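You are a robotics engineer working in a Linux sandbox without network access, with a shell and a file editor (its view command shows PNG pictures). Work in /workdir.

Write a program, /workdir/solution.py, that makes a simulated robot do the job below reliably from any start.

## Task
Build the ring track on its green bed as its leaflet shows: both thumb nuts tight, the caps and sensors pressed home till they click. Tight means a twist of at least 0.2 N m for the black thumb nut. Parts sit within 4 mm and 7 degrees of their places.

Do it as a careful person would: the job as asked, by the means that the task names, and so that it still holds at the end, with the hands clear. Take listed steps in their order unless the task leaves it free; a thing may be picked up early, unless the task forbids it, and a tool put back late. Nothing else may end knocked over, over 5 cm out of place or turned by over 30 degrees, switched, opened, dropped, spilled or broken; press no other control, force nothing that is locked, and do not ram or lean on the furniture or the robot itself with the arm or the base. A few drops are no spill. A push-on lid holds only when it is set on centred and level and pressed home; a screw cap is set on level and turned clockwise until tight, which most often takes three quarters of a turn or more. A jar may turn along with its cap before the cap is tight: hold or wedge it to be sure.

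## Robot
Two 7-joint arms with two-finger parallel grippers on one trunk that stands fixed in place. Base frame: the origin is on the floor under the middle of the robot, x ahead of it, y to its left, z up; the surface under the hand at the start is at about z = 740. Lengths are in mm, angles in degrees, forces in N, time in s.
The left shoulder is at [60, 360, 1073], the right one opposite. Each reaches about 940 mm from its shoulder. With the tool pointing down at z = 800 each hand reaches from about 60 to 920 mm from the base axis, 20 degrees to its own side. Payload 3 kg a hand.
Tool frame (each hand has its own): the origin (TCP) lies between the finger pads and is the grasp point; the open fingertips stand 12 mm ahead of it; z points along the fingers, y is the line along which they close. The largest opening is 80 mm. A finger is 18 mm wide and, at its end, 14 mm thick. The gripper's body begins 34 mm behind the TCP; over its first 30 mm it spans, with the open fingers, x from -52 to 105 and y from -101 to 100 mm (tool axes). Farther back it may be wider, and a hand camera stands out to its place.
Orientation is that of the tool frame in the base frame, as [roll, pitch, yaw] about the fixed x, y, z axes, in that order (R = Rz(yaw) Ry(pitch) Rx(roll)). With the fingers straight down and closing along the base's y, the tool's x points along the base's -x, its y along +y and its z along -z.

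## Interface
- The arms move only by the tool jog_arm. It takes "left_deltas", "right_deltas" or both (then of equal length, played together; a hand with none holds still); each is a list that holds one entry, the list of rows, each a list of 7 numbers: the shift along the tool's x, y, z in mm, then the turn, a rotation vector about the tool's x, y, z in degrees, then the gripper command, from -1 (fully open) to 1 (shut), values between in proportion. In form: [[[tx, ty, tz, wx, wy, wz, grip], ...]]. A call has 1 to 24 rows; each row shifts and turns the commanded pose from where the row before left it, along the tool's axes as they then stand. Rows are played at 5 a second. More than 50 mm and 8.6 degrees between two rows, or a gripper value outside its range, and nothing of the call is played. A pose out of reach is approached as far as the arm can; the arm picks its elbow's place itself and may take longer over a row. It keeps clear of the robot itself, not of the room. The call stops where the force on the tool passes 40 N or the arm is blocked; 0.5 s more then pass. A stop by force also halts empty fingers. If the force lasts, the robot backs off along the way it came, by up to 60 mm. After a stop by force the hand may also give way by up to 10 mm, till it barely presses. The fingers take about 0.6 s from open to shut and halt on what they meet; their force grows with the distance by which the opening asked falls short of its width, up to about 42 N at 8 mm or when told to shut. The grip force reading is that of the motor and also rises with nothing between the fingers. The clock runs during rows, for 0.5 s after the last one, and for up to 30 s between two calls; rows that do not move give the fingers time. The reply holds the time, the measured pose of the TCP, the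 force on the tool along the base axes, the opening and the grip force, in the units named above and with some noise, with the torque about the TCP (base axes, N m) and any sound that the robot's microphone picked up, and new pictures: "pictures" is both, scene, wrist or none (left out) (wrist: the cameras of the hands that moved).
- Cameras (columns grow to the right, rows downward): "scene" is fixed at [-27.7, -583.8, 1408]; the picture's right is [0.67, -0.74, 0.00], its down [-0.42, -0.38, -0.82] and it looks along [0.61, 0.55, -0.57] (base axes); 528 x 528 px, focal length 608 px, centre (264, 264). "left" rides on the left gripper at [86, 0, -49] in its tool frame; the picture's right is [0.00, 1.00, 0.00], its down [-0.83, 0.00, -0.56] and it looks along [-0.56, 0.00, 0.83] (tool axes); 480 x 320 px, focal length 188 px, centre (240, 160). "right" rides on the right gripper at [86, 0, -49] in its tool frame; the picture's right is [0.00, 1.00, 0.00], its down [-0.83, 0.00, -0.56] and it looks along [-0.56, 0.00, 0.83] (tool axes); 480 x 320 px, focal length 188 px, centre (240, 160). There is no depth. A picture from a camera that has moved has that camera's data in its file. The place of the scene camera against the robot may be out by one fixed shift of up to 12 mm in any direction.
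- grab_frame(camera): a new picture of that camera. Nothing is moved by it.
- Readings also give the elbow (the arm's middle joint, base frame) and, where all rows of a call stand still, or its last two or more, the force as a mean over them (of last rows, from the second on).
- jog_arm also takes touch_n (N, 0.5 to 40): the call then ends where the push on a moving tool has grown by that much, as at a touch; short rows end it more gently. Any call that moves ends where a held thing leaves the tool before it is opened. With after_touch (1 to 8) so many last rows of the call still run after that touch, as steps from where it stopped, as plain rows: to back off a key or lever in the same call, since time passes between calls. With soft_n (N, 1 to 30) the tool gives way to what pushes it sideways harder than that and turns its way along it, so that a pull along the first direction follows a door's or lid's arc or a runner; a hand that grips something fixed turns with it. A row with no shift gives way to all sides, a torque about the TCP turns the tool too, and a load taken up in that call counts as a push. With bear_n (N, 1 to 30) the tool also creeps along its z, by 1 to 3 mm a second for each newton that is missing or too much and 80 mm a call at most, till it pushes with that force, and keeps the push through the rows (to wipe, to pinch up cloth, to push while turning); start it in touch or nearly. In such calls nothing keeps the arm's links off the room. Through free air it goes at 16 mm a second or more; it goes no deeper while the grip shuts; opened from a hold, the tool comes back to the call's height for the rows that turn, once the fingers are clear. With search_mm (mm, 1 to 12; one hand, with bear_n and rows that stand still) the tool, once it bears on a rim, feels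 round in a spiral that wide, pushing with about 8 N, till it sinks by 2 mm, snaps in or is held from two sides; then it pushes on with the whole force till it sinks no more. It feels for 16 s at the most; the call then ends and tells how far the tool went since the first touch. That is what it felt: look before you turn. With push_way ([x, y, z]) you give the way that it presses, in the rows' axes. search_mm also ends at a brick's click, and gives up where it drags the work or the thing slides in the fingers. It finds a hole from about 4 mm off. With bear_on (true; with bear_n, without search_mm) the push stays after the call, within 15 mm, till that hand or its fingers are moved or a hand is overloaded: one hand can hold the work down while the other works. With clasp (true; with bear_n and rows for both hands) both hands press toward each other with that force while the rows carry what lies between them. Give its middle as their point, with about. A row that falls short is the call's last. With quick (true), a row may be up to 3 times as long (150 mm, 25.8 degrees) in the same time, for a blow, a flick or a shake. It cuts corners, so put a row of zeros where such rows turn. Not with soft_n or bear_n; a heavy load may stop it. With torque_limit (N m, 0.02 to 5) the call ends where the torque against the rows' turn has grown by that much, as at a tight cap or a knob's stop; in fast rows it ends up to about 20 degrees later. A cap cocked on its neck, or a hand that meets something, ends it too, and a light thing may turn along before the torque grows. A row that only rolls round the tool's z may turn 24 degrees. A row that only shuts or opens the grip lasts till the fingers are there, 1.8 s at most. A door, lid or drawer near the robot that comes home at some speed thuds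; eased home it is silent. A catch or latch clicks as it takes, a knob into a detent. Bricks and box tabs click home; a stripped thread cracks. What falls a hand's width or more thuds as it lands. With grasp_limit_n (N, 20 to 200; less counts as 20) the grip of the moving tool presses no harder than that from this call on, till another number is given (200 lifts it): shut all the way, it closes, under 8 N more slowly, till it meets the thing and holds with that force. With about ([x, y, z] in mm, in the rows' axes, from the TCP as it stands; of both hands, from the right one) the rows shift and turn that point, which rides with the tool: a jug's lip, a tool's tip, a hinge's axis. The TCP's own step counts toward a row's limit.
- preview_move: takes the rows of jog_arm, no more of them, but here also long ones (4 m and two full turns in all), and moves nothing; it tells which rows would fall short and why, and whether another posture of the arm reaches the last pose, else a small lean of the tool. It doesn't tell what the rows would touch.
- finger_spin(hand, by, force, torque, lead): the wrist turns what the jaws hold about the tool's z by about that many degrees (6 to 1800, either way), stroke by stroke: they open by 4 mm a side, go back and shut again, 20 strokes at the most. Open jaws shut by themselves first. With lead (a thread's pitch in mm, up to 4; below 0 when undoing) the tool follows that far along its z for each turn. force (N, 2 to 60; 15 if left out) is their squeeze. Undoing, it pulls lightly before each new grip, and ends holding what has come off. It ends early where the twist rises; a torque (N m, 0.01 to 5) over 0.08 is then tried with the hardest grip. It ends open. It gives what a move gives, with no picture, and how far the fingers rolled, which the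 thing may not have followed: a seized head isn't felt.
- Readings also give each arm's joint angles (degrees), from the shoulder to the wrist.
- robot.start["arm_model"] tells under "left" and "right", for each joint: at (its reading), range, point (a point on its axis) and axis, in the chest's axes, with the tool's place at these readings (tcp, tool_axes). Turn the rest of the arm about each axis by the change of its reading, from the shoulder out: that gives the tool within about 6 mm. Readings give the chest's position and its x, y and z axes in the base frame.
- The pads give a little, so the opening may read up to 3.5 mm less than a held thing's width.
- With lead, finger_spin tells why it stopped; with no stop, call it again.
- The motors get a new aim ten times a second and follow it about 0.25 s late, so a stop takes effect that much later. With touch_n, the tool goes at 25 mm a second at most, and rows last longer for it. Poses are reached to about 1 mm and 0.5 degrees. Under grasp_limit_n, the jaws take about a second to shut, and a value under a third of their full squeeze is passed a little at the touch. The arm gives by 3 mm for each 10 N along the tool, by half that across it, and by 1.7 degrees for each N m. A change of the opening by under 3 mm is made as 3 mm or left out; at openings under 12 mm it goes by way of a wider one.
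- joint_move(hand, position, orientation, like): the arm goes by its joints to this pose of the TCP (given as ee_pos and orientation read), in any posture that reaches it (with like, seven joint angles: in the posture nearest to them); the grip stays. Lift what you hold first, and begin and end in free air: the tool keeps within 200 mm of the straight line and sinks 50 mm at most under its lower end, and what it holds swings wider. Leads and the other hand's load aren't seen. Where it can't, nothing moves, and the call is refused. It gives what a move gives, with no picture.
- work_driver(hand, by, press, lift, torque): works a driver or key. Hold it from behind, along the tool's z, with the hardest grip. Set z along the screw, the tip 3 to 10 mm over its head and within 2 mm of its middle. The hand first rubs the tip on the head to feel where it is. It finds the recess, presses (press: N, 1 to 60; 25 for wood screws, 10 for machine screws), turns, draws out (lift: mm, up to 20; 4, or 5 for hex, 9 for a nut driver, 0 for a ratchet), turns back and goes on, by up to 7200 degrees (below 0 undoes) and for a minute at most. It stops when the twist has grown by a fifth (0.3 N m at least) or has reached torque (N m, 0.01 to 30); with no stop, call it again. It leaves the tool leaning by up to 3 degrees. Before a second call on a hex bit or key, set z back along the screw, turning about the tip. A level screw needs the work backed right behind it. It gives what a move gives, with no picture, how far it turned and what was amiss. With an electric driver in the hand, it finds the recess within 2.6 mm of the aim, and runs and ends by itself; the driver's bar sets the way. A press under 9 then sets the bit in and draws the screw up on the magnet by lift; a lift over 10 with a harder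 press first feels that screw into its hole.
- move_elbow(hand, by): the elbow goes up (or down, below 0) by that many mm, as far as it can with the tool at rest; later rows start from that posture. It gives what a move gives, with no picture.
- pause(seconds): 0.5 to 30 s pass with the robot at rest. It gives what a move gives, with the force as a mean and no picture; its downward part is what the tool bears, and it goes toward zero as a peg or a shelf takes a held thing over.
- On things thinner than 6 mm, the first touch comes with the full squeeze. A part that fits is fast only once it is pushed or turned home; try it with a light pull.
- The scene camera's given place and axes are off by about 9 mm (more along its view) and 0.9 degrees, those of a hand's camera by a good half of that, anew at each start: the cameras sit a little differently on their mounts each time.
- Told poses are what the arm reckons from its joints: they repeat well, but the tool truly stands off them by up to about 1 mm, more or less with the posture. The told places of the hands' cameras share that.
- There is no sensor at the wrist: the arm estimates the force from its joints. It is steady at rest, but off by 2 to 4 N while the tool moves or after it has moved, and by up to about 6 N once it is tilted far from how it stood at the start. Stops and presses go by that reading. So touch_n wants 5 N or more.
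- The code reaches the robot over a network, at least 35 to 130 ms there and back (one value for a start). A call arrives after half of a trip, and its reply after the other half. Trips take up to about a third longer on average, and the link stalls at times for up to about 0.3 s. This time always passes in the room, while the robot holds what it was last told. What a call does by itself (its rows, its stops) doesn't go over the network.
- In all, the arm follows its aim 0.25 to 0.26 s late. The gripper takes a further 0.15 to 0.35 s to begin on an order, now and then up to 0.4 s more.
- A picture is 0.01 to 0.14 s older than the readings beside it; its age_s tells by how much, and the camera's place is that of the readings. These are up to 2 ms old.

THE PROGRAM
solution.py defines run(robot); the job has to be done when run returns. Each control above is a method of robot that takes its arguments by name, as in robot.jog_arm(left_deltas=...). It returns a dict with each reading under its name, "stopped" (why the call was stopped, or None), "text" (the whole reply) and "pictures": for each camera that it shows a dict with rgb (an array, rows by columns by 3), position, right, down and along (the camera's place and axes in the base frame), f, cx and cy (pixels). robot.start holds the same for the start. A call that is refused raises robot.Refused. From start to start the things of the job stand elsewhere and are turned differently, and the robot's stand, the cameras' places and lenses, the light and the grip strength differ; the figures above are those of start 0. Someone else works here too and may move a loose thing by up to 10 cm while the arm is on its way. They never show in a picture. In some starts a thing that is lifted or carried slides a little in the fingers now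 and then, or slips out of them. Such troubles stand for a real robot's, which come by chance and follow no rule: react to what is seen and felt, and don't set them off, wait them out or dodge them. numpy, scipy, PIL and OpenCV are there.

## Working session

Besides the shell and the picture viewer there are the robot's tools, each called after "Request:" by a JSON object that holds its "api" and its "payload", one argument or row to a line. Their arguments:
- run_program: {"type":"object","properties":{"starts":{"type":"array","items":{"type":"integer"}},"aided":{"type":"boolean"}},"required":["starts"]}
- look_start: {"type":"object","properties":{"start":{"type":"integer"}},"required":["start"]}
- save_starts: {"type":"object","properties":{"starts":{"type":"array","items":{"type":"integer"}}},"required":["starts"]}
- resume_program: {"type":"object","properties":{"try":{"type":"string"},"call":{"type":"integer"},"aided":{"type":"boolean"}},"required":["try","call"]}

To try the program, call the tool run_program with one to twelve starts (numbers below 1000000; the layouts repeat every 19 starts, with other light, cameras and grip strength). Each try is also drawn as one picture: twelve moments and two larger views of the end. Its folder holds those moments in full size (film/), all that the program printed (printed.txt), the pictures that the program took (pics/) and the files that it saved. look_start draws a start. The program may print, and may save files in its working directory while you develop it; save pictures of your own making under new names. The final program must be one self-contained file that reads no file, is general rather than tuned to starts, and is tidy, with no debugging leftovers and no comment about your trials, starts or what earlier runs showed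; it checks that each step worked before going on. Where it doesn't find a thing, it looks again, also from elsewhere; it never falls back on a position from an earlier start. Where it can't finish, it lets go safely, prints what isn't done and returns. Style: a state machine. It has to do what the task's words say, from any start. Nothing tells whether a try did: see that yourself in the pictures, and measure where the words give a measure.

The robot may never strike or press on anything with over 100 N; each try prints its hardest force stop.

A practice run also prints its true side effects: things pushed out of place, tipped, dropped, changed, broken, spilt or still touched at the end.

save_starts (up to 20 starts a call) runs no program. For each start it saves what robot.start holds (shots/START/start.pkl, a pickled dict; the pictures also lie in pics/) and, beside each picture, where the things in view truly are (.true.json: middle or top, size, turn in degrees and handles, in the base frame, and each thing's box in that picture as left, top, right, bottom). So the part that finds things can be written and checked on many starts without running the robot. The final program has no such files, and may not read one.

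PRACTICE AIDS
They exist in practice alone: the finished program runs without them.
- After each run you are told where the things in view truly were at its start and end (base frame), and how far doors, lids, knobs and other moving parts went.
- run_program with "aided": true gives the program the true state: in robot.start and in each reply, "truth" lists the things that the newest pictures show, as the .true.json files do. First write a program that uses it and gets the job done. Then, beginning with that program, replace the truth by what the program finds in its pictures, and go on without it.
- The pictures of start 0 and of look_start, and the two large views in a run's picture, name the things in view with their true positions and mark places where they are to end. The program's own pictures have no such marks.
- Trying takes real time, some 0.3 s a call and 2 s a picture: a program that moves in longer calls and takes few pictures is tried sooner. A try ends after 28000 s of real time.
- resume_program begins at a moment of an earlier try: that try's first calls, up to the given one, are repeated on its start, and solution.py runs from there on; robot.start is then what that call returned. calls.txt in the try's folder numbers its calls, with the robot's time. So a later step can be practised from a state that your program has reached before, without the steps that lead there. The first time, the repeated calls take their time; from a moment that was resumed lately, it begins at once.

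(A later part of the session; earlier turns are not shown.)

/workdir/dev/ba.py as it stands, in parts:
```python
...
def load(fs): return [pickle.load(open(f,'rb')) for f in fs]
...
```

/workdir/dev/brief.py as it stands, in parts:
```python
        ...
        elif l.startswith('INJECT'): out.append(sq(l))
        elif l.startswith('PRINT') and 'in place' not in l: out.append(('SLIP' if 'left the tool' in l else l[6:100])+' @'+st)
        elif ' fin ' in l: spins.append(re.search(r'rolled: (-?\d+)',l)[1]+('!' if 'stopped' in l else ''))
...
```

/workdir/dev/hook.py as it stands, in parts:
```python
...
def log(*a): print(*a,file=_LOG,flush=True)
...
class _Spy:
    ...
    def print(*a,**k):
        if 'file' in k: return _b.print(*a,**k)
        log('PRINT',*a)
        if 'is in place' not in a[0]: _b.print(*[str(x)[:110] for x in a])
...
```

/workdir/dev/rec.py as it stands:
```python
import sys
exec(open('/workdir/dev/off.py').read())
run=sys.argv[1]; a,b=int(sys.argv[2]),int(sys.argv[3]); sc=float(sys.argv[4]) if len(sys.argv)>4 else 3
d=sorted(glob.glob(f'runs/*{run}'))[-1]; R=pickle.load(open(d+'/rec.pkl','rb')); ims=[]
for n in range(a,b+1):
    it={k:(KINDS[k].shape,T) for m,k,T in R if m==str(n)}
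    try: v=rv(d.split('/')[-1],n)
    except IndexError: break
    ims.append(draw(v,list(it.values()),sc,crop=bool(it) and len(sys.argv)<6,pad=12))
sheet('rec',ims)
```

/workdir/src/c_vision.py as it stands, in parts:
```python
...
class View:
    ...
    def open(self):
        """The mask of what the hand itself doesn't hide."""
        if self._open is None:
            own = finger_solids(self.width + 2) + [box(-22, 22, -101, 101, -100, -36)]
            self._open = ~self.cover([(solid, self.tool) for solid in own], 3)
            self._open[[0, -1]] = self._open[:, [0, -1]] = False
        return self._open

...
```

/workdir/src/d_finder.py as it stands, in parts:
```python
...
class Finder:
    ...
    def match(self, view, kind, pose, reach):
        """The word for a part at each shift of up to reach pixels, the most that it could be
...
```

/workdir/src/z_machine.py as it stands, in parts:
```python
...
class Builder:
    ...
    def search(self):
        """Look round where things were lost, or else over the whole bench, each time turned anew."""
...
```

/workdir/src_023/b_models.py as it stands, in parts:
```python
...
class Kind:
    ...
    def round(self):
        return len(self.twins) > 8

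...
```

Request:
{"api": "run_program", "payload": {
  "starts": [132,136,137,138,139,140,141,142,143,144],
  "aided": true
}}

```text
start 132: the program ran to its end; ended at 1033 s after 456 calls; force stops 0; side effects: none; picture: runs/026_start132/film.png
truly, at the start (base frame, mm): leaf spring middle [474.0, -186.0, 780.0], turned -90.0 degrees; leaf spring middle [522.0, -190.0, 780.0], turned -90.0 degrees; magnet coil middle [400.0, -233.0, 760.0], turned 7.0 degrees; balance weight middle [434.0, -19.0, 749.0], turned -131.0 degrees; balance weight middle [584.0, -233.0, 749.0], turned 54.0 degrees; track carrier middle [414.0, 71.0, 768.0], turned 168.0 degrees; ring chute middle [453.0, 185.0, 750.0], turned -2.0 degrees; cover rail middle [525.0, 304.0, 744.0], turned 5.0 degrees; end stop middle [665.0, -339.0, 747.0], turned -87.0 degrees; weight cap middle [382.0, -2.0, 746.0], turned -77.0 degrees; weight cap middle [477.0, -382.0, 746.0], turned 99.0 degrees; black thumb nut middle [458.0, -231.0, 749.0], turned -104.0 degrees; black thumb nut middle [522.0, -351.0, 749.0], turned 34.0 degrees; ring sensor middle [574.0, 122.0, 748.0], turned 98.0 degrees; ring sensor middle [412.0, -325.0, 748.0], turned -18.0 degrees; roller cap middle [479.0, -417.0, 746.0], turned -90.0 degrees
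truly, at the end (base frame, mm): leaf spring middle [544.0, -63.0, 797.0], turned -90.0 degrees; leaf spring middle [544.0, 43.0, 797.0], turned -90.0 degrees; magnet coil middle [544.0, -10.0, 780.0], turned 89.0 degrees; balance weight middle [544.0, -104.0, 769.0], turned -159.0 degrees; balance weight middle [544.0, 84.0, 769.0], turned 25.0 degrees; track carrier middle [544.0, -18.0, 843.0], turned -90.0 degrees; ring chute middle [544.0, -21.0, 854.0], turned -90.0 degrees; cover rail middle [544.0, -11.0, 858.0], turned -90.0 degrees; end stop middle [544.0, -118.0, 860.0], turned -90.0 degrees; weight cap middle [544.0, 84.0, 786.0], turned -47.0 degrees; weight cap middle [544.0, -104.0, 786.0], turned 83.0 degrees; black thumb nut middle [554.0, 18.0, 871.0], turned -16.0 degrees; black thumb nut middle [554.0, -54.0, 871.0], turned 43.0 degrees; ring sensor middle [536.0, -90.0, 871.0], turned -86.0 degrees; ring sensor middle [537.0, 67.0, 871.0], turned 45.0 degrees; ring track leaflet middle [806.0, -10.0, 873.0], turned -90.0 degrees
lift: the right arm was stopped: stopped in row 4 (right hand): the held thing left the tool; the commanded po
The ring track is built.

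start 136: the program ran to its end; ended at 949 s after 403 calls; force stops 0; side effects: none; picture: runs/026_start136/film.png
truly, at the start (base frame, mm): leaf spring middle [574.0, -36.0, 780.0], turned -90.0 degrees; leaf spring middle [622.0, -40.0, 780.0], turned -90.0 degrees; magnet coil middle [759.0, -169.0, 760.0], turned 155.0 degrees; balance weight middle [726.0, 111.0, 749.0], turned -153.0 degrees; balance weight middle [480.0, 33.0, 749.0], turned -176.0 degrees; track carrier middle [565.0, 293.0, 768.0], turned 1.0 degrees; ring chute middle [680.0, 387.0, 750.0], turned 1.0 degrees; cover rail middle [660.0, 464.0, 744.0], turned -3.0 degrees; end stop middle [575.0, -187.0, 747.0], turned -60.0 degrees; weight cap middle [537.0, 188.0, 746.0], turned 162.0 degrees; weight cap middle [516.0, -28.0, 746.0], turned -109.0 degrees; black thumb nut middle [758.0, 8.0, 749.0], turned -160.0 degrees; black thumb nut middle [633.0, -112.0, 749.0], turned -27.0 degrees; ring sensor middle [742.0, 201.0, 748.0], turned -71.0 degrees; ring sensor middle [699.0, -215.0, 748.0], turned 44.0 degrees; bending roller middle [509.0, -277.0, 747.0], turned -90.0 degrees
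truly, at the end (base frame, mm): leaf spring middle [644.0, 87.0, 797.0], turned -90.0 degrees; leaf spring middle [644.0, 193.0, 797.0], turned -90.0 degrees; magnet coil middle [644.0, 140.0, 780.0], turned 90.0 degrees; balance weight middle [644.0, 46.0, 769.0], turned 146.0 degrees; balance weight middle [644.0, 234.0, 769.0], turned -89.0 degrees; track carrier middle [644.0, 132.0, 843.0], turned -90.0 degrees; ring chute middle [644.0, 129.0, 854.0], turned -91.0 degrees; cover rail middle [644.0, 139.0, 858.0], turned -91.0 degrees; end stop middle [642.0, 32.0, 860.0], turned -91.0 degrees; weight cap middle [644.0, 234.0, 786.0], turned 120.0 degrees; weight cap middle [644.0, 46.0, 786.0], turned -48.0 degrees; black thumb nut middle [654.0, 96.0, 871.0], turned -172.0 degrees; black thumb nut middle [654.0, 168.0, 871.0], turned 2.0 degrees; ring sensor middle [742.0, 201.0, 748.0], turned -71.0 degrees; ring sensor middle [637.0, 217.0, 872.0], turned 164.0 degrees; ring track leaflet middle [906.0, 140.0, 873.0], turned -90.0 degrees
Giving up: no room to press the left sensor
Not done: left sensor, right sensor

start 137: the program ran to its end; ended at 1160 s after 494 calls; force stops 0; side effects: none; picture: runs/026_start137/film.png
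truly, at the start (base frame, mm): leaf spring middle [574.0, -36.0, 780.0], turned -90.0 degrees; leaf spring middle [622.0, -40.0, 780.0], turned -90.0 degrees; magnet coil middle [835.0, -129.0, 760.0], turned 67.0 degrees; balance weight middle [563.0, 67.0, 749.0], turned -178.0 degrees; balance weight middle [621.0, -135.0, 749.0], turned -97.0 degrees; track carrier middle [508.0, 239.0, 768.0], turned -126.0 degrees; ring chute middle [639.0, 372.0, 750.0], turned -5.0 degrees; cover rail middle [625.0, 459.0, 744.0], turned -5.0 degrees; end stop middle [487.0, 45.0, 747.0], turned 141.0 degrees; weight cap middle [634.0, -84.0, 746.0], turned 28.0 degrees; weight cap middle [485.0, -88.0, 746.0], turned -113.0 degrees; black thumb nut middle [719.0, 88.0, 749.0], turned -15.0 degrees; black thumb nut middle [690.0, -2.0, 749.0], turned 32.0 degrees; ring sensor middle [511.0, 135.0, 748.0], turned -56.0 degrees; ring sensor middle [723.0, 144.0, 748.0], turned 75.0 degrees; roller cap middle [579.0, -267.0, 746.0], turned -90.0 degrees
truly, at the end (base frame, mm): leaf spring middle [644.0, 87.0, 797.0], turned -90.0 degrees; leaf spring middle [644.0, 193.0, 797.0], turned -90.0 degrees; magnet coil middle [644.0, 140.0, 780.0], turned 90.0 degrees; balance weight middle [644.0, 234.0, 769.0], turned -104.0 degrees; balance weight middle [644.0, 46.0, 769.0], turned -7.0 degrees; track carrier middle [644.0, 132.0, 843.0], turned -90.0 degrees; ring chute middle [644.0, 130.0, 854.0], turned -90.0 degrees; cover rail middle [645.0, 139.0, 858.0], turned -90.0 degrees; end stop middle [644.0, 32.0, 860.0], turned 89.0 degrees; weight cap middle [644.0, 46.0, 786.0], turned -167.0 degrees; weight cap middle [644.0, 234.0, 786.0], turned -139.0 degrees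; black thumb nut middle [654.0, 168.0, 871.0], turned -15.0 degrees; black thumb nut middle [654.0, 96.0, 871.0], turned 125.0 degrees; ring sensor middle [636.0, 60.0, 871.0], turned -117.0 degrees; ring sensor middle [637.0, 217.0, 871.0], turned 91.0 degrees; thrust washer middle [509.0, -414.0, 744.0], turned -90.0 degrees
The ring track is built.

start 138: the program ran to its end; ended at 1053 s after 451 calls; force stops 0; side effects: none; picture: runs/026_start138/film.png
truly, at the start (base frame, mm): leaf spring middle [524.0, -36.0, 780.0], turned -90.0 degrees; leaf spring middle [572.0, -40.0, 780.0], turned -90.0 degrees; magnet coil middle [645.0, -85.0, 760.0], turned -20.0 degrees; balance weight middle [578.0, -188.0, 749.0], turned 89.0 degrees; balance weight middle [714.0, 144.0, 749.0], turned -24.0 degrees; track carrier middle [496.0, 112.0, 768.0], turned -111.0 degrees; ring chute middle [567.0, 329.0, 750.0], turned 23.0 degrees; cover rail middle [579.0, 455.0, 744.0], turned -177.0 degrees; end stop middle [548.0, -103.0, 747.0], turned -150.0 degrees; weight cap middle [459.0, -108.0, 746.0], turned -109.0 degrees; weight cap middle [736.0, -178.0, 746.0], turned 7.0 degrees; black thumb nut middle [682.0, 57.0, 749.0], turned -75.0 degrees; black thumb nut middle [632.0, -187.0, 749.0], turned 138.0 degrees; ring sensor middle [717.0, -9.0, 748.0], turned 135.0 degrees; ring sensor middle [714.0, -61.0, 748.0], turned 17.0 degrees; star nut middle [529.0, -332.0, 749.0], turned -90.0 degrees
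truly, at the end (base frame, mm): leaf spring middle [594.0, 87.0, 797.0], turned -90.0 degrees; leaf spring middle [594.0, 193.0, 797.0], turned -90.0 degrees; magnet coil middle [594.0, 140.0, 780.0], turned -90.0 degrees; balance weight middle [594.0, 46.0, 769.0], turned 16.0 degrees; balance weight middle [594.0, 234.0, 769.0], turned 35.0 degrees; track carrier middle [595.0, 132.0, 843.0], turned -90.0 degrees; ring chute middle [594.0, 129.0, 854.0], turned -90.0 degrees; cover rail middle [594.0, 139.0, 858.0], turned -90.0 degrees; end stop middle [594.0, 32.0, 860.0], turned -90.0 degrees; weight cap middle [594.0, 234.0, 786.0], turned -139.0 degrees; weight cap middle [594.0, 46.0, 786.0], turned 68.0 degrees; black thumb nut middle [605.0, 96.0, 871.0], turned 167.0 degrees; black thumb nut middle [605.0, 168.0, 871.0], turned 164.0 degrees; ring sensor middle [586.0, 217.0, 871.0], turned 12.0 degrees; ring sensor middle [586.0, 60.0, 871.0], turned -33.0 degrees; thrust washer middle [459.0, -414.0, 744.0], turned -90.0 degrees
The ring track is built.

start 139: the program ran to its end; ended at 1043 s after 448 calls; force stops 0; side effects: none; picture: runs/026_start139/film.png
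truly, at the start (base frame, mm): leaf spring middle [474.0, -136.0, 780.0], turned -90.0 degrees; leaf spring middle [522.0, -140.0, 780.0], turned -90.0 degrees; magnet coil middle [393.0, -149.0, 760.0], turned 26.0 degrees; balance weight middle [384.0, -229.0, 749.0], turned 129.0 degrees; balance weight middle [622.0, -100.0, 749.0], turned 9.0 degrees; track carrier middle [435.0, 214.0, 768.0], turned -13.0 degrees; ring chute middle [545.0, 294.0, 750.0], turned -1.0 degrees; cover rail middle [574.0, 357.0, 744.0], turned 0.0 degrees; end stop middle [655.0, -222.0, 747.0], turned -70.0 degrees; weight cap middle [643.0, -23.0, 746.0], turned 142.0 degrees; weight cap middle [377.0, 104.0, 746.0], turned -108.0 degrees; black thumb nut middle [761.0, -225.0, 749.0], turned -80.0 degrees; black thumb nut middle [401.0, 33.0, 749.0], turned 73.0 degrees; ring sensor middle [459.0, 108.0, 748.0], turned -133.0 degrees; ring sensor middle [424.0, -69.0, 748.0], turned 47.0 degrees; roller cap middle [479.0, -367.0, 746.0], turned -90.0 degrees
truly, at the end (base frame, mm): leaf spring middle [544.0, -13.0, 797.0], turned -90.0 degrees; leaf spring middle [544.0, 93.0, 797.0], turned -90.0 degrees; magnet coil middle [544.0, 40.0, 780.0], turned 90.0 degrees; balance weight middle [544.0, 134.0, 769.0], turned 169.0 degrees; balance weight middle [544.0, -54.0, 769.0], turned 49.0 degrees; track carrier middle [544.0, 32.0, 843.0], turned -90.0 degrees; ring chute middle [545.0, 29.0, 854.0], turned -90.0 degrees; cover rail middle [544.0, 39.0, 858.0], turned -91.0 degrees; end stop middle [545.0, -68.0, 860.0], turned -90.0 degrees; weight cap middle [544.0, -54.0, 786.0], turned -177.0 degrees; weight cap middle [544.0, 134.0, 786.0], turned -136.0 degrees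; black thumb nut middle [554.0, -4.0, 871.0], turned -152.0 degrees; black thumb nut middle [554.0, 68.0, 871.0], turned 102.0 degrees; ring sensor middle [535.0, -40.0, 871.0], turned -57.0 degrees; ring sensor middle [537.0, 117.0, 871.0], turned -135.0 degrees; wire clamp middle [409.0, -437.0, 748.0], turned -90.0 degrees
The ring track is built.

start 140: the program ran to its end; ended at 1069 s after 439 calls; force stops 0; side effects: none; picture: runs/026_start140/film.png
truly, at the start (base frame, mm): leaf spring middle [574.0, -186.0, 780.0], turned -90.0 degrees; leaf spring middle [622.0, -190.0, 780.0], turned -90.0 degrees; magnet coil middle [562.0, -6.0, 760.0], turned 61.0 degrees; balance weight middle [722.0, -23.0, 749.0], turned 39.0 degrees; balance weight middle [592.0, -323.0, 749.0], turned -75.0 degrees; track carrier middle [680.0, 159.0, 768.0], turned 166.0 degrees; ring chute middle [725.0, 244.0, 750.0], turned -179.0 degrees; cover rail middle [653.0, 310.0, 744.0], turned -3.0 degrees; end stop middle [504.0, -318.0, 747.0], turned -38.0 degrees; weight cap middle [503.0, -151.0, 746.0], turned -107.0 degrees; weight cap middle [512.0, -100.0, 746.0], turned 57.0 degrees; black thumb nut middle [700.0, -227.0, 749.0], turned 174.0 degrees; black thumb nut middle [479.0, -195.0, 749.0], turned 79.0 degrees; ring sensor middle [611.0, -399.0, 748.0], turned 92.0 degrees; ring sensor middle [695.0, -393.0, 748.0], turned 79.0 degrees; bending roller middle [509.0, -427.0, 747.0], turned -90.0 degrees
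truly, at the end (base frame, mm): leaf spring middle [644.0, -63.0, 797.0], turned -90.0 degrees; leaf spring middle [644.0, 43.0, 797.0], turned -90.0 degrees; magnet coil middle [644.0, -10.0, 780.0], turned 180.0 degrees; balance weight middle [644.0, -104.0, 769.0], turned -37.0 degrees; balance weight middle [644.0, 84.0, 769.0], turned -32.0 degrees; track carrier middle [645.0, -18.0, 843.0], turned -90.0 degrees; ring chute middle [645.0, -21.0, 854.0], turned -90.0 degrees; cover rail middle [645.0, -11.0, 858.0], turned -90.0 degrees; end stop middle [646.0, -118.0, 860.0], turned 90.0 degrees; weight cap middle [644.0, -104.0, 786.0], turned -63.0 degrees; weight cap middle [644.0, 84.0, 786.0], turned 27.0 degrees; black thumb nut middle [655.0, -54.0, 871.0], turned 111.0 degrees; black thumb nut middle [655.0, 18.0, 871.0], turned 120.0 degrees; ring sensor middle [637.0, -90.0, 871.0], turned -105.0 degrees; ring sensor middle [637.0, 67.0, 871.0], turned 135.0 degrees; ring track leaflet middle [906.0, -10.0, 873.0], turned -90.0 degrees
The ring track is built.

start 141: the program ran to its end; ended at 1088 s after 478 calls; force stops 0; side effects: none; picture: runs/026_start141/film.png
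truly, at the start (base frame, mm): leaf spring middle [424.0, -136.0, 780.0], turned -90.0 degrees; leaf spring middle [472.0, -140.0, 780.0], turned -90.0 degrees; magnet coil middle [593.0, -256.0, 760.0], turned 138.0 degrees; balance weight middle [450.0, -190.0, 749.0], turned -92.0 degrees; balance weight middle [322.0, 101.0, 749.0], turned -61.0 degrees; track carrier middle [594.0, 64.0, 768.0], turned -114.0 degrees; ring chute middle [512.0, 244.0, 750.0], turned 32.0 degrees; cover rail middle [490.0, 364.0, 744.0], turned 0.0 degrees; end stop middle [367.0, 31.0, 747.0], turned -20.0 degrees; weight cap middle [307.0, -52.0, 746.0], turned -9.0 degrees; weight cap middle [366.0, -238.0, 746.0], turned 25.0 degrees; black thumb nut middle [568.0, -77.0, 749.0], turned -15.0 degrees; black thumb nut middle [544.0, -183.0, 749.0], turned 24.0 degrees; ring sensor middle [301.0, -209.0, 748.0], turned -25.0 degrees; ring sensor middle [602.0, -330.0, 748.0], turned 83.0 degrees; ring track leaflet middle [756.0, 40.0, 873.0], turned -90.0 degrees
truly, at the end (base frame, mm): leaf spring middle [494.0, -13.0, 797.0], turned -90.0 degrees; leaf spring middle [494.0, 93.0, 797.0], turned -90.0 degrees; magnet coil middle [494.0, 40.0, 780.0], turned 180.0 degrees; balance weight middle [494.0, -54.0, 769.0], turned -60.0 degrees; balance weight middle [494.0, 134.0, 769.0], turned 13.0 degrees; track carrier middle [494.0, 32.0, 843.0], turned -90.0 degrees; ring chute middle [494.0, 30.0, 854.0], turned -90.0 degrees; cover rail middle [494.0, 39.0, 858.0], turned -90.0 degrees; end stop middle [493.0, -68.0, 860.0], turned -90.0 degrees; weight cap middle [494.0, -54.0, 786.0], turned -24.0 degrees; weight cap middle [494.0, 134.0, 786.0], turned 11.0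 degrees; black thumb nut middle [504.0, -4.0, 871.0], turned -119.0 degrees; black thumb nut middle [504.0, 68.0, 871.0], turned 114.0 degrees; ring sensor middle [486.0, 117.0, 871.0], turned 15.0 degrees; ring sensor middle [487.0, -40.0, 871.0], turned -79.0 degrees; wire clamp middle [359.0, -437.0, 748.0], turned -90.0 degrees
The ring track is built.

start 142: the program ran to its end; ended at 1249 s after 589 calls; force stops 0; side effects: none; picture: runs/026_start142/film.png
truly, at the start (base frame, mm): leaf spring middle [574.0, -86.0, 780.0], turned -90.0 degrees; leaf spring middle [622.0, -90.0, 780.0], turned -90.0 degrees; magnet coil middle [508.0, -77.0, 760.0], turned 49.0 degrees; balance weight middle [756.0, 81.0, 749.0], turned 87.0 degrees; balance weight middle [722.0, 12.0, 749.0], turned -74.0 degrees; track carrier middle [490.0, 111.0, 768.0], turned 103.0 degrees; ring chute middle [591.0, 277.0, 750.0], turned -10.0 degrees; cover rail middle [619.0, 393.0, 744.0], turned -19.0 degrees; end stop middle [584.0, -26.0, 747.0], turned 42.0 degrees; weight cap middle [461.0, -153.0, 746.0], turned 123.0 degrees; weight cap middle [703.0, -129.0, 746.0], turned 81.0 degrees; black thumb nut middle [625.0, -290.0, 749.0], turned 145.0 degrees; black thumb nut middle [759.0, -90.0, 749.0], turned 121.0 degrees; ring sensor middle [707.0, -195.0, 748.0], turned 13.0 degrees; ring sensor middle [760.0, 182.0, 748.0], turned 76.0 degrees; roller cap middle [631.0, -207.0, 746.0], turned -80.0 degrees
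truly, at the end (base frame, mm): leaf spring middle [644.0, 143.0, 797.0], turned -90.0 degrees; leaf spring middle [644.0, 37.0, 797.0], turned -90.0 degrees; magnet coil middle [644.0, 90.0, 780.0], turned 0.0 degrees; balance weight middle [644.0, -4.0, 769.0], turned -166.0 degrees; balance weight middle [644.0, 184.0, 769.0], turned -31.0 degrees; track carrier middle [644.0, 82.0, 843.0], turned -90.0 degrees; ring chute middle [644.0, 79.0, 854.0], turned -91.0 degrees; cover rail middle [644.0, 88.0, 858.0], turned -90.0 degrees; end stop middle [643.0, -18.0, 860.0], turned 90.0 degrees; weight cap middle [644.0, 184.0, 786.0], turned 108.0 degrees; weight cap middle [644.0, -4.0, 786.0], turned 65.0 degrees; black thumb nut middle [654.0, 118.0, 871.0], turned -142.0 degrees; black thumb nut middle [654.0, 46.0, 871.0], turned 169.0 degrees; ring sensor middle [636.0, 10.0, 871.0], turned -133.0 degrees; ring sensor middle [636.0, 167.0, 871.0], turned 29.0 degrees; roller cap middle [631.0, -207.0, 746.0], turned -80.0 degrees
carry: the left arm was stopped: stopped in row 4 (left hand): the held thing left the tool; the commanded pos
carry: the right arm fell short
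carry: the right arm fell short
The ring track is built.

start 143: the program ran to its end; ended at 1019 s after 420 calls; force stops 0; side effects: none; picture: runs/026_start143/film.png
truly, at the start (base frame, mm): leaf spring middle [424.0, -136.0, 780.0], turned -90.0 degrees; leaf spring middle [472.0, -140.0, 780.0], turned -90.0 degrees; magnet coil middle [402.0, 104.0, 760.0], turned 88.0 degrees; balance weight middle [320.0, 98.0, 749.0], turned -59.0 degrees; balance weight middle [586.0, 27.0, 749.0], turned -32.0 degrees; track carrier middle [472.0, 212.0, 768.0], turned 2.0 degrees; ring chute middle [510.0, 292.0, 750.0], turned -3.0 degrees; cover rail middle [482.0, 367.0, 744.0], turned 1.0 degrees; end stop middle [432.0, -89.0, 747.0], turned 77.0 degrees; weight cap middle [616.0, 86.0, 746.0], turned -21.0 degrees; weight cap middle [434.0, -281.0, 746.0], turned 110.0 degrees; black thumb nut middle [588.0, -318.0, 749.0], turned 108.0 degrees; black thumb nut middle [602.0, -210.0, 749.0], turned -92.0 degrees; ring sensor middle [343.0, -101.0, 748.0], turned 28.0 degrees; ring sensor middle [369.0, -280.0, 748.0], turned -79.0 degrees; ring track leaflet middle [757.0, 1.0, 873.0], turned -89.0 degrees
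truly, at the end (base frame, mm): leaf spring middle [494.0, -13.0, 797.0], turned -90.0 degrees; leaf spring middle [494.0, 93.0, 797.0], turned -90.0 degrees; magnet coil middle [494.0, 40.0, 780.0], turned -180.0 degrees; balance weight middle [494.0, 134.0, 769.0], turned -49.0 degrees; balance weight middle [494.0, -54.0, 769.0], turned 85.0 degrees; track carrier middle [494.0, 32.0, 843.0], turned -90.0 degrees; ring chute middle [494.0, 29.0, 854.0], turned -90.0 degrees; cover rail middle [494.0, 39.0, 858.0], turned -90.0 degrees; end stop middle [494.0, -68.0, 860.0], turned 90.0 degrees; weight cap middle [494.0, 134.0, 786.0], turned -96.0 degrees; weight cap middle [494.0, -54.0, 786.0], turned -113.0 degrees; black thumb nut middle [504.0, 68.0, 871.0], turned 135.0 degrees; black thumb nut middle [504.0, -4.0, 871.0], turned -69.0 degrees; ring sensor middle [486.0, -40.0, 871.0], turned -92.0 degrees; ring sensor middle [486.0, 117.0, 871.0], turned -138.0 degrees; wire clamp middle [359.0, -437.0, 748.0], turned -90.0 degrees
lift: the right arm was stopped: stopped in row 4 (right hand): the held thing left the tool; the commanded po
The ring track is built.

start 144: the program ran to its end; ended at 1293 s after 607 calls; force stops 0; side effects: none; picture: runs/026_start144/film.png
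truly, at the start (base frame, mm): leaf spring middle [474.0, -36.0, 780.0], turned -90.0 degrees; leaf spring middle [522.0, -40.0, 780.0], turned -90.0 degrees; magnet coil middle [678.0, -108.0, 760.0], turned 174.0 degrees; balance weight middle [407.0, 95.0, 749.0], turned -143.0 degrees; balance weight middle [658.0, 79.0, 749.0], turned 180.0 degrees; track carrier middle [429.0, 275.0, 768.0], turned 178.0 degrees; ring chute middle [544.0, 383.0, 750.0], turned 0.0 degrees; cover rail middle [569.0, 446.0, 744.0], turned -1.0 degrees; end stop middle [376.0, 7.0, 747.0], turned -126.0 degrees; weight cap middle [611.0, -106.0, 746.0], turned -27.0 degrees; weight cap middle [431.0, -141.0, 746.0], turned -37.0 degrees; black thumb nut middle [494.0, 8.0, 749.0], turned 85.0 degrees; black thumb nut middle [356.0, -154.0, 749.0], turned -80.0 degrees; ring sensor middle [549.0, -239.0, 748.0], turned -127.0 degrees; ring sensor middle [683.0, -13.0, 748.0], turned 102.0 degrees; roller cap middle [479.0, -267.0, 746.0], turned -90.0 degrees
truly, at the end (base frame, mm): leaf spring middle [544.0, 87.0, 797.0], turned -90.0 degrees; leaf spring middle [544.0, 193.0, 797.0], turned -90.0 degrees; magnet coil middle [544.0, 140.0, 780.0], turned -90.0 degrees; balance weight middle [544.0, 46.0, 769.0], turned 133.0 degrees; balance weight middle [544.0, 234.0, 769.0], turned -93.0 degrees; track carrier middle [544.0, 132.0, 843.0], turned -90.0 degrees; ring chute middle [544.0, 129.0, 854.0], turned -90.0 degrees; cover rail middle [545.0, 139.0, 858.0], turned -90.0 degrees; end stop middle [544.0, 33.0, 860.0], turned 89.0 degrees; weight cap middle [544.0, 46.0, 786.0], turned -179.0 degrees; weight cap middle [544.0, 234.0, 786.0], turned -52.0 degrees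; black thumb nut middle [554.0, 96.0, 871.0], turned 17.0 degrees; black thumb nut middle [554.0, 168.0, 871.0], turned -35.0 degrees; ring sensor middle [537.0, 217.0, 871.0], turned 15.0 degrees; ring sensor middle [536.0, 60.0, 871.0], turned -121.0 degrees; thrust washer middle [409.0, -414.0, 744.0], turned -90.0 degrees
carry: the right arm was stopped: stopped in row 4 (right hand): the held thing left the tool; the commanded p
carry: the right arm was stopped: stopped in row 9 (right hand): the held thing left the tool; the commanded p
lift: the left arm was stopped: stopped in row 4 (left hand): the held thing left the tool; the commanded pose
carry: the left arm was stopped: stopped in row 5 (left hand): the held thing left the tool; the commanded pos
The ring track is built.
```

```bash
cd /workdir; sed -i "s/elif l.startswith('PRINT') and 'in place' not in l:/elif l.startswith('PRINT') and 'in place' not in l and 'is built' not in l and 'injected' not in l:/" dev/brief.py; python dev/brief.py 026 | cut -c1-1300; awk '/STATE choose left sensor/{c++} c>=1' runs/026_start136/log.txt | sed -n '1,2p;/STATE insert/,$p' | cut -c1-230
```

```text
026_start132 approach->search right weight call 145 | found chute[-195 -91 10] tilt0 | SLIP @lift carrier call 229 | found carrier[-77 -131 27] tilt0 | sensor [315 -132 8] final left cost 15.5 UNREACH | sensor [-131 30 8] ASIDE to [-210 -3.5] left cost 19.6 | found sensor[-209 -21 8] tilt90 | spins 1140 900 138! 1020 900 235! 

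026_start136 nut [132 114 9] ASIDE to [0 -160] right cost 6.6 | found nut[-1 -160 9] tilt0 | press left sensor call 400 | Giving up: no room to press the left sensor @press left sensor call 400 | Not done: left sensor, right sensor @finish left sensor call 400 | spins 1120 900 117! 1000 890 260! 

026_start137 nut [53 75 9] ASIDE to [310 -110] left cost 3.9 | found nut[310 -111 9] tilt0 | sensor [-3 80 8] ASIDE to [-233.5 -180 ] left cost 13.3 | found sensor[-250 -176 8] tilt90 | nut [142 46 9] ASIDE to [210 -180] left cost 10.6 | found nut[211 -180 9] tilt0 | sensor [4 -132 8] ASIDE to [-14.3 -151.8] left cost 11.7 | found sensor[0 -158 8] tilt90 | spins 1090 930 135! 1130 900 117! 

026_start138 sensor [149 123 8] ASIDE to [-35.7 -188.2] left cost 17.0 | found sensor[-51 -181 8] tilt90 | sensor [200 120 8] ASIDE to [290 26.5] right cost 8.7 | found sensor[282 12 8] tilt90 | spins 990 900 234! 1010 900 234! 

026_start139 approach->search right cap call 199 | found stop[262 110 7] tilt0 | sensor [-69 -85 8] ASIDE to [-114.3 -131.8] right cost 17.7 | found sensor[-102 -143 8] tilt90 | spins 1100 940 87! 970 940 209! 

026_start140 insert stop call 352 | sensor [390 -34 8] ASIDE to [311.8 -24.3] right cost 13.9 | found sensor[314 -12 8] tilt90 | spins 1130 900 107! 1010 900 226! 

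026_start141 carrier [-25 99 27] ASIDE to [300 -30] left cost 6.2 | found carrier[300 -30 27] tilt0 | approach->search chute call 261 | found chute[-196 -52 10] tilt0 | nut [116 74 9] ASIDE to [290 10] right cost 8.0 | found nut[289 14 9] tilt0 | sensor [370 110 8] ASIDE to [290 26.5] right cost 8.9 | found sensor[288 13 8] tilt90 | spins 1140 900 108! 960 910 270! 

026_start142 stop [116 -61 7] ASIDE to [310 -110] right cost 6.1 | found stop[310 -110 7] tilt0 | sensor [-90 116 8] ASIDE to [-103.5 -100 ] left cost 13.8 | found sensor[-120 -105 8] tilt90 | SLIP @carry coil call 105 | found coil[49 -100 19] tilt90 | coil [49 -100 19] ASIDE to [94.8 -110 ] right cost 24.0 | found coil[97 -106 20] tilt0 | approach->search left cap call 260 | found cap[318 -184 6] tilt0 | approach->search right cap call 295 | found stop[309 -109 7] tilt0 | approach->search right cap call 306 | found stop[310 -110 7] tilt0 | carry: the right arm fell short @carry left nut call 414 | found nut[229 -181 9] tilt0 | carry: the right arm fell short @carry right nut call 467 | found nut[0 -160 9] tilt0 | spins 1130 900 88! 1130 900 111! 

026_start143 SLIP @lift coil call 61 | found coil[-40 -85 20] tilt0 | spins 980 940 234! 1030 900 199! 

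026_start144 SLIP @carry right cap call 198 | found cap[247 -64 9] tilt90 | cap [247 -64 9] ASIDE to [293.1 -54.5] right cost 13.2 | cap [248 -64 9] ASIDE to [293.1 -65.5] right cost 11.9 | found cap[289 -60 9] tilt90 | cap [289 -60 9] ASIDE to [48.4 -130 ] right cost 30.2 | found cap[47 -129 6] tilt0 | SLIP @carry carrier call 295 | found carrier[-110 -126 27] tilt0 | SLIP @lift rail call 363 | found rail[-306 24 4] tilt0 | nut [132 -51 9] ASIDE to [20 -150] right cost 9.1 | found nut[19 -149 9] tilt0 | SLIP @carry stop call 477 | found stop[133 -108 7] tilt0 | stop [133 -108 7] ASIDE to [290 -120] left cost 3.3 | found stop[290 -120 7] tilt0 | sensor [153 138 8] ASIDE to [281.8 24.3] left cost 13.0 | found sensor[293 13 8] tilt90 | spins 1130 900 117! 1010 900 248! 

STATE choose left sensor call 374
plan sensor [354.  56.   8.] final right cost 20.2 leans 30 60 [ 8.8 -0.  24. ]  0s
STATE insert left sensor call 387
   #388 jog r t921 [628.  220.2 907.5] F [ 2.1 -0.2 -0.2] w 14.9
   view 135
inhand 0.88 [ 1.5  0.2 -0.7 -0.   0.1  0. ] true [-3.  0. 10.] tilt 0 err [ 2. -0.  0.]
   #389 jog r t923 [628.3 220.5 891.6] F [ 1.9  1.4 -0.3] w 14.9
   #390 jog r t923 [628.2 220.6 891.8] F [ 2.   1.4 -0.6] w 14.9
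   view 136
inhand 0.90 [ 0.  -0.   0.   0.   0.3  0. ] true [-3.  1. 10.] tilt 0 err [ 2. -0.  0.]
base rail 0.88 [ 1.1  0.1  0.   0.  -0.   0. ]
seat [628.4 219.5 877.5] shift [ 0.1 -1.1  0. ]
   #391 jog r t927 [628.6 219.6 879.8] F [3.3 0.5 1.2] w 14.9 touch_n=6 stopped in row 11 (right hand): TOUCH
   #392 jog r t929 [628.7 221.7 877.4] F [ 3.4  1.6 13.4] w 14.9 bear_n=15
   #393 jog r t931 [628.6 222.8 875.9] F [ 2.7  1.3 24.3] w 14.9 bear_n=23
   #394 jog r t933 [628.7 223.  875.7] F [ 3.6  1.  29.4] w 14.9 bear_n=30
   #395 jog r t934 [628.7 223.  875.7] F [ 2.4  0.8 29.8] w 14.9
   view 137
inhand 0.89 [ 0.5  0.  -0.5  0.   0.2  0. ] true [-2.  0. 10.] tilt 1 err [ 2.  0. -0.]
   #396 jog r t937 [629.5 222.2 880. ] F [ 4.4  0.9 -0.3] w 23.8
   #397 jog r t938 [629.5 219.5 899. ] F [ 3.6  1.  -1.2] w 23.8
STATE check left sensor call 397
   #398 jog r t939 [629.5 219.6 899. ] F [ 3.6  1.1 -1.2] w 23.8
   view 138
   #399 jog r t940 [629.2 219.5 923.9] F [ 2.2  0.2 -0.7] w 59.7
   #400 jog r t941 [629.2 219.5 923.7] F [ 2.3  0.2 -0.8] w 59.7
   view 139
refine sensor 0.76 [-1.   0.7 -1.3 -0.1 -0.1 -0. ]
STATE press left sensor call 400
PRINT Giving up: no room to press the left sensor
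STATE finish left sensor call 400
   #401 jog r t947 [518.  148.5 920.6] F [ 1.9 -0.7 -1.5] w 79.9
   #402 jog r t948 [503.7 140.1 920.9] F [ 0.2  0.9 -0.4] w 79.9
   #403 jog r t949 [503.7 140.2 920.9] F [ 0.3  1.  -0.4] w 79.9
   view 140
PRINT Not done: left sensor, right sensor
```

```bash
cd /workdir && cat > dev/snaps.py <<'EOF'
import glob,re,sys,numpy as np
for d in sorted(sum((glob.glob(f'/workdir/runs/{a}*') for a in sys.argv[1:]),[])):
    st='';out=[];lean=''
    for l in open(d+'/log.txt'):
        if l.startswith('STATE'): st=l[6:].strip()
        if l.startswith('plan'): lean=re.search(r'leans \d+ (\d+)',l)[1]
        if l.startswith('seat'): seat=np.array(l.split('[')[1].split(']')[0].split(),float)
        m=re.match(r' +#(\d+) \w+ \w t(\d+) \[([^\]]*)\] F \[([^\]]*)\]',l)
        if m and 'snap' in l:
            p=np.array(m[3].split(),float)-seat; b=re.search(r'(bear|touch)_n=(\d+)',l)
            out.append(f"{st.split()[1][0]}{st.split()[2][:3]} {b and b[2]}{'s' if 'search' in l else ''}"+(f" L{lean} {p.round(1)}" if 'sensor' in st else ''))
    print(d[-12:].replace('_start',' '),' | '.join(out))
EOF
python dev/snaps.py 019 022 023 024 025 026; python - <<'EOF'
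import pickle
for n in (136,137,138):
    p=pickle.load(open(f'/workdir/runs/026_start136/v{n}.pkl','rb'))
    print(n,[(t['name'][:10],t['centre'],t.get('tilt')) for t in p['truth'] if t['name'] in('ring sensor','cover rail','end stop')])
EOF
python dev/rec.py 026_start136 136 139 4
```

```text
/019 98 lcap 23 | rcap 23 | lsen 23 L60 [0.5 0.4 1.8] | rsen 15 L60 [ 0.2 -1.6  1.2]
/019 99 lcap 23 | rcap 23 | lsen 23 L60 [ 1.2  1.8 -0.2] | rsen 30 L60 [ 0.6 -1.5 -2.6]
022 101 lcap 23 | rcap 15 | lsen 23 L60 [0.3 0.8 0.8] | rsen 15 L60 [0.  0.9 0. ]
022 109 lcap 15 | rcap 23 | lsen 23 L60 [0.4 0.1 0.8] | rsen 23 L60 [ 1.  -1.2 -0.4]
022 114 lcap 23 | rcap 23 | lsen 23 L60 [ 0.5  2.5 -0.8] | rsen 23 L60 [ 1.2 -1.2 -1.5]
/022 96 lcap 15 | rcap 23 | lsen 15 L45 [ 0.7  0.3 -1.4] | rsen 23 L52 [ 0.3 -0.6 -1. ]
023 121 lcap 23 | rcap 23 | lsen 23 L60 [ 0.   2.9 -3.4]
023 122 lcap 23 | rcap 15 | lsen 23 L60 [0.  2.4 0.9] | rsen 15 L60 [ 0.2 -0.3  1.7]
023 123 lcap 15 | rcap 15 | lsen 23 L60 [ 2.5  5.  -0.7] | rsen 23 L60 [ 0.8 -0.4  1.5]
023 124 lcap 23 | rcap 15 | lsen 15 L60 [ 0.1 -0.3  1. ] | rsen 23 L60 [ 0.2 -1.8  0.4]
023 125 lcap 23 | rcap 23 | lsen 15 L60 [0.9 0.1 1.9] | rsen 23 L52 [-0.2 -0.9 -3.2]
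023 126 lcap 23 | rcap 23 | lsen 15 L60 [ 0.5  4.5 -0.2] | rsen 23 L60 [ 0.9 -0.1  0.5]
023 127 lcap 23 | rcap 23 | lsen 23 L60 [-0.6  3.3 -2. ] | rsen 23 L60 [ 0.7 -2.6  1.2]
024 116 lcap 15 | rcap 30 | lsen 23 L60 [0.5 1.2 1.1] | rsen 23 L52 [ 0.1 -1.2 -1.4]
024 119 lcap 15 | rcap 23 | lsen 23 L60 [0.9 0.7 0.6] | rsen 23 L60 [ 0.1 -3.1  0.3]
024 121 lcap 23 | rcap 23 | lsen 23 L60 [-0.9  1.4 -3.7] | rsen 23 L60 [ 1.5 -2.3 -0.4]
024 129 lcap 15 | rcap 23 | lsen 23 L60 [ 0.7  6.  -1.5] | rsen 15 L60 [0.8 0.  2. ]
024 130 lcap 23 | rcap 23 | lsen 15 L60 [ 0.7 -0.3  0.3] | rsen 23 L60 [ 1.  -1.   1.6]
024 131 lcap 23 | rcap 15 | lsen 15 L60 [-0.1  1.4 -2.3] | rsen 23 L60 [ 1.3 -1.5 -1.9]
024 132 lcap 23 | rcap 15 | lsen 15 L60 [0.  0.2 1.4]
025 132 
025 133 lcap 15
025 134 lcap 15 | rcap 23 | lsen 23 L52 [ 0.2  3.  -3. ] | rsen 23 L60 [ 0.9 -0.3  1.3]
025 135 lcap 15 | rcap 23 | lsen 23 L60 [ 0.6  0.6 -0.3] | rsen 23 L60 [ 0.8  0.3 -2.3]
026 132 lcap 15 | rcap 23 | lsen 15 L60 [ 0.4 -0.3  0.5] | rsen 23 L60 [ 0.5 -1.7  1.3]
026 136 lcap 23 | rcap 15
026 137 lcap 23 | rcap 23 | lsen 23 L60 [ 1.3  1.9 -1.8] | rsen 23 L60 [ 0.2 -3.7 -0.9]
026 138 lcap 23 | rcap 23 | lsen 23 L60 [1.3 1.9 0.2] | rsen 30 L60 [ 0.5 -3.   1. ]
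026 139 lcap 23 | rcap 23 | lsen 15 L60 [0.2 0.6 1.5] | rsen 15 L60 [ 1.3 -3.1  1.3]
026 140 lcap 23 | rcap 23 | lsen 23 L60 [-0.5  4.  -5.4] | rsen 23 L60 [ 4.8 -2.5  2.5]
026 141 lcap 15 | rcap 23 | lsen 15 L60 [0.7 0.3 1. ] | rsen 23 L60 [ 0.4 -1.8  0.6]
026 142 lcap 23 | rcap 23 | lsen 23 L60 [1.4 0.7 1.1] | rsen 23 L60 [ 3.3 -0.4  2.6]
026 143 lcap 23 | rcap 23 | lsen 23 L60 [-0.1  0.   1.2] | rsen 23 L60 [ 0.8 -1.2  2. ]
026 144 lcap 23 | rcap 23 | lsen 23 L60 [ 0.9  0.8 -0.3] | rsen 23 L60 [ 0.4 -2.5  0.1]
136 [('cover rail', [644.0, 139.0, 858.0], 0), ('end stop', [644.0, 33.0, 860.0], 0), ('ring senso', [742.0, 201.0, 748.0], 90), ('ring senso', [635.0, 218.0, 884.0], 0)]
137 [('cover rail', [644.0, 142.0, 862.0], 6), ('end stop', [643.0, 37.0, 875.0], 6), ('ring senso', [742.0, 201.0, 748.0], 90), ('ring senso', [636.0, 221.0, 869.0], 1)]
138 [('cover rail', [644.0, 139.0, 858.0], 0), ('end stop', [642.0, 32.0, 860.0], 0), ('ring senso', [742.0, 201.0, 748.0], 90), ('ring senso', [637.0, 217.0, 872.0], 0)]
```

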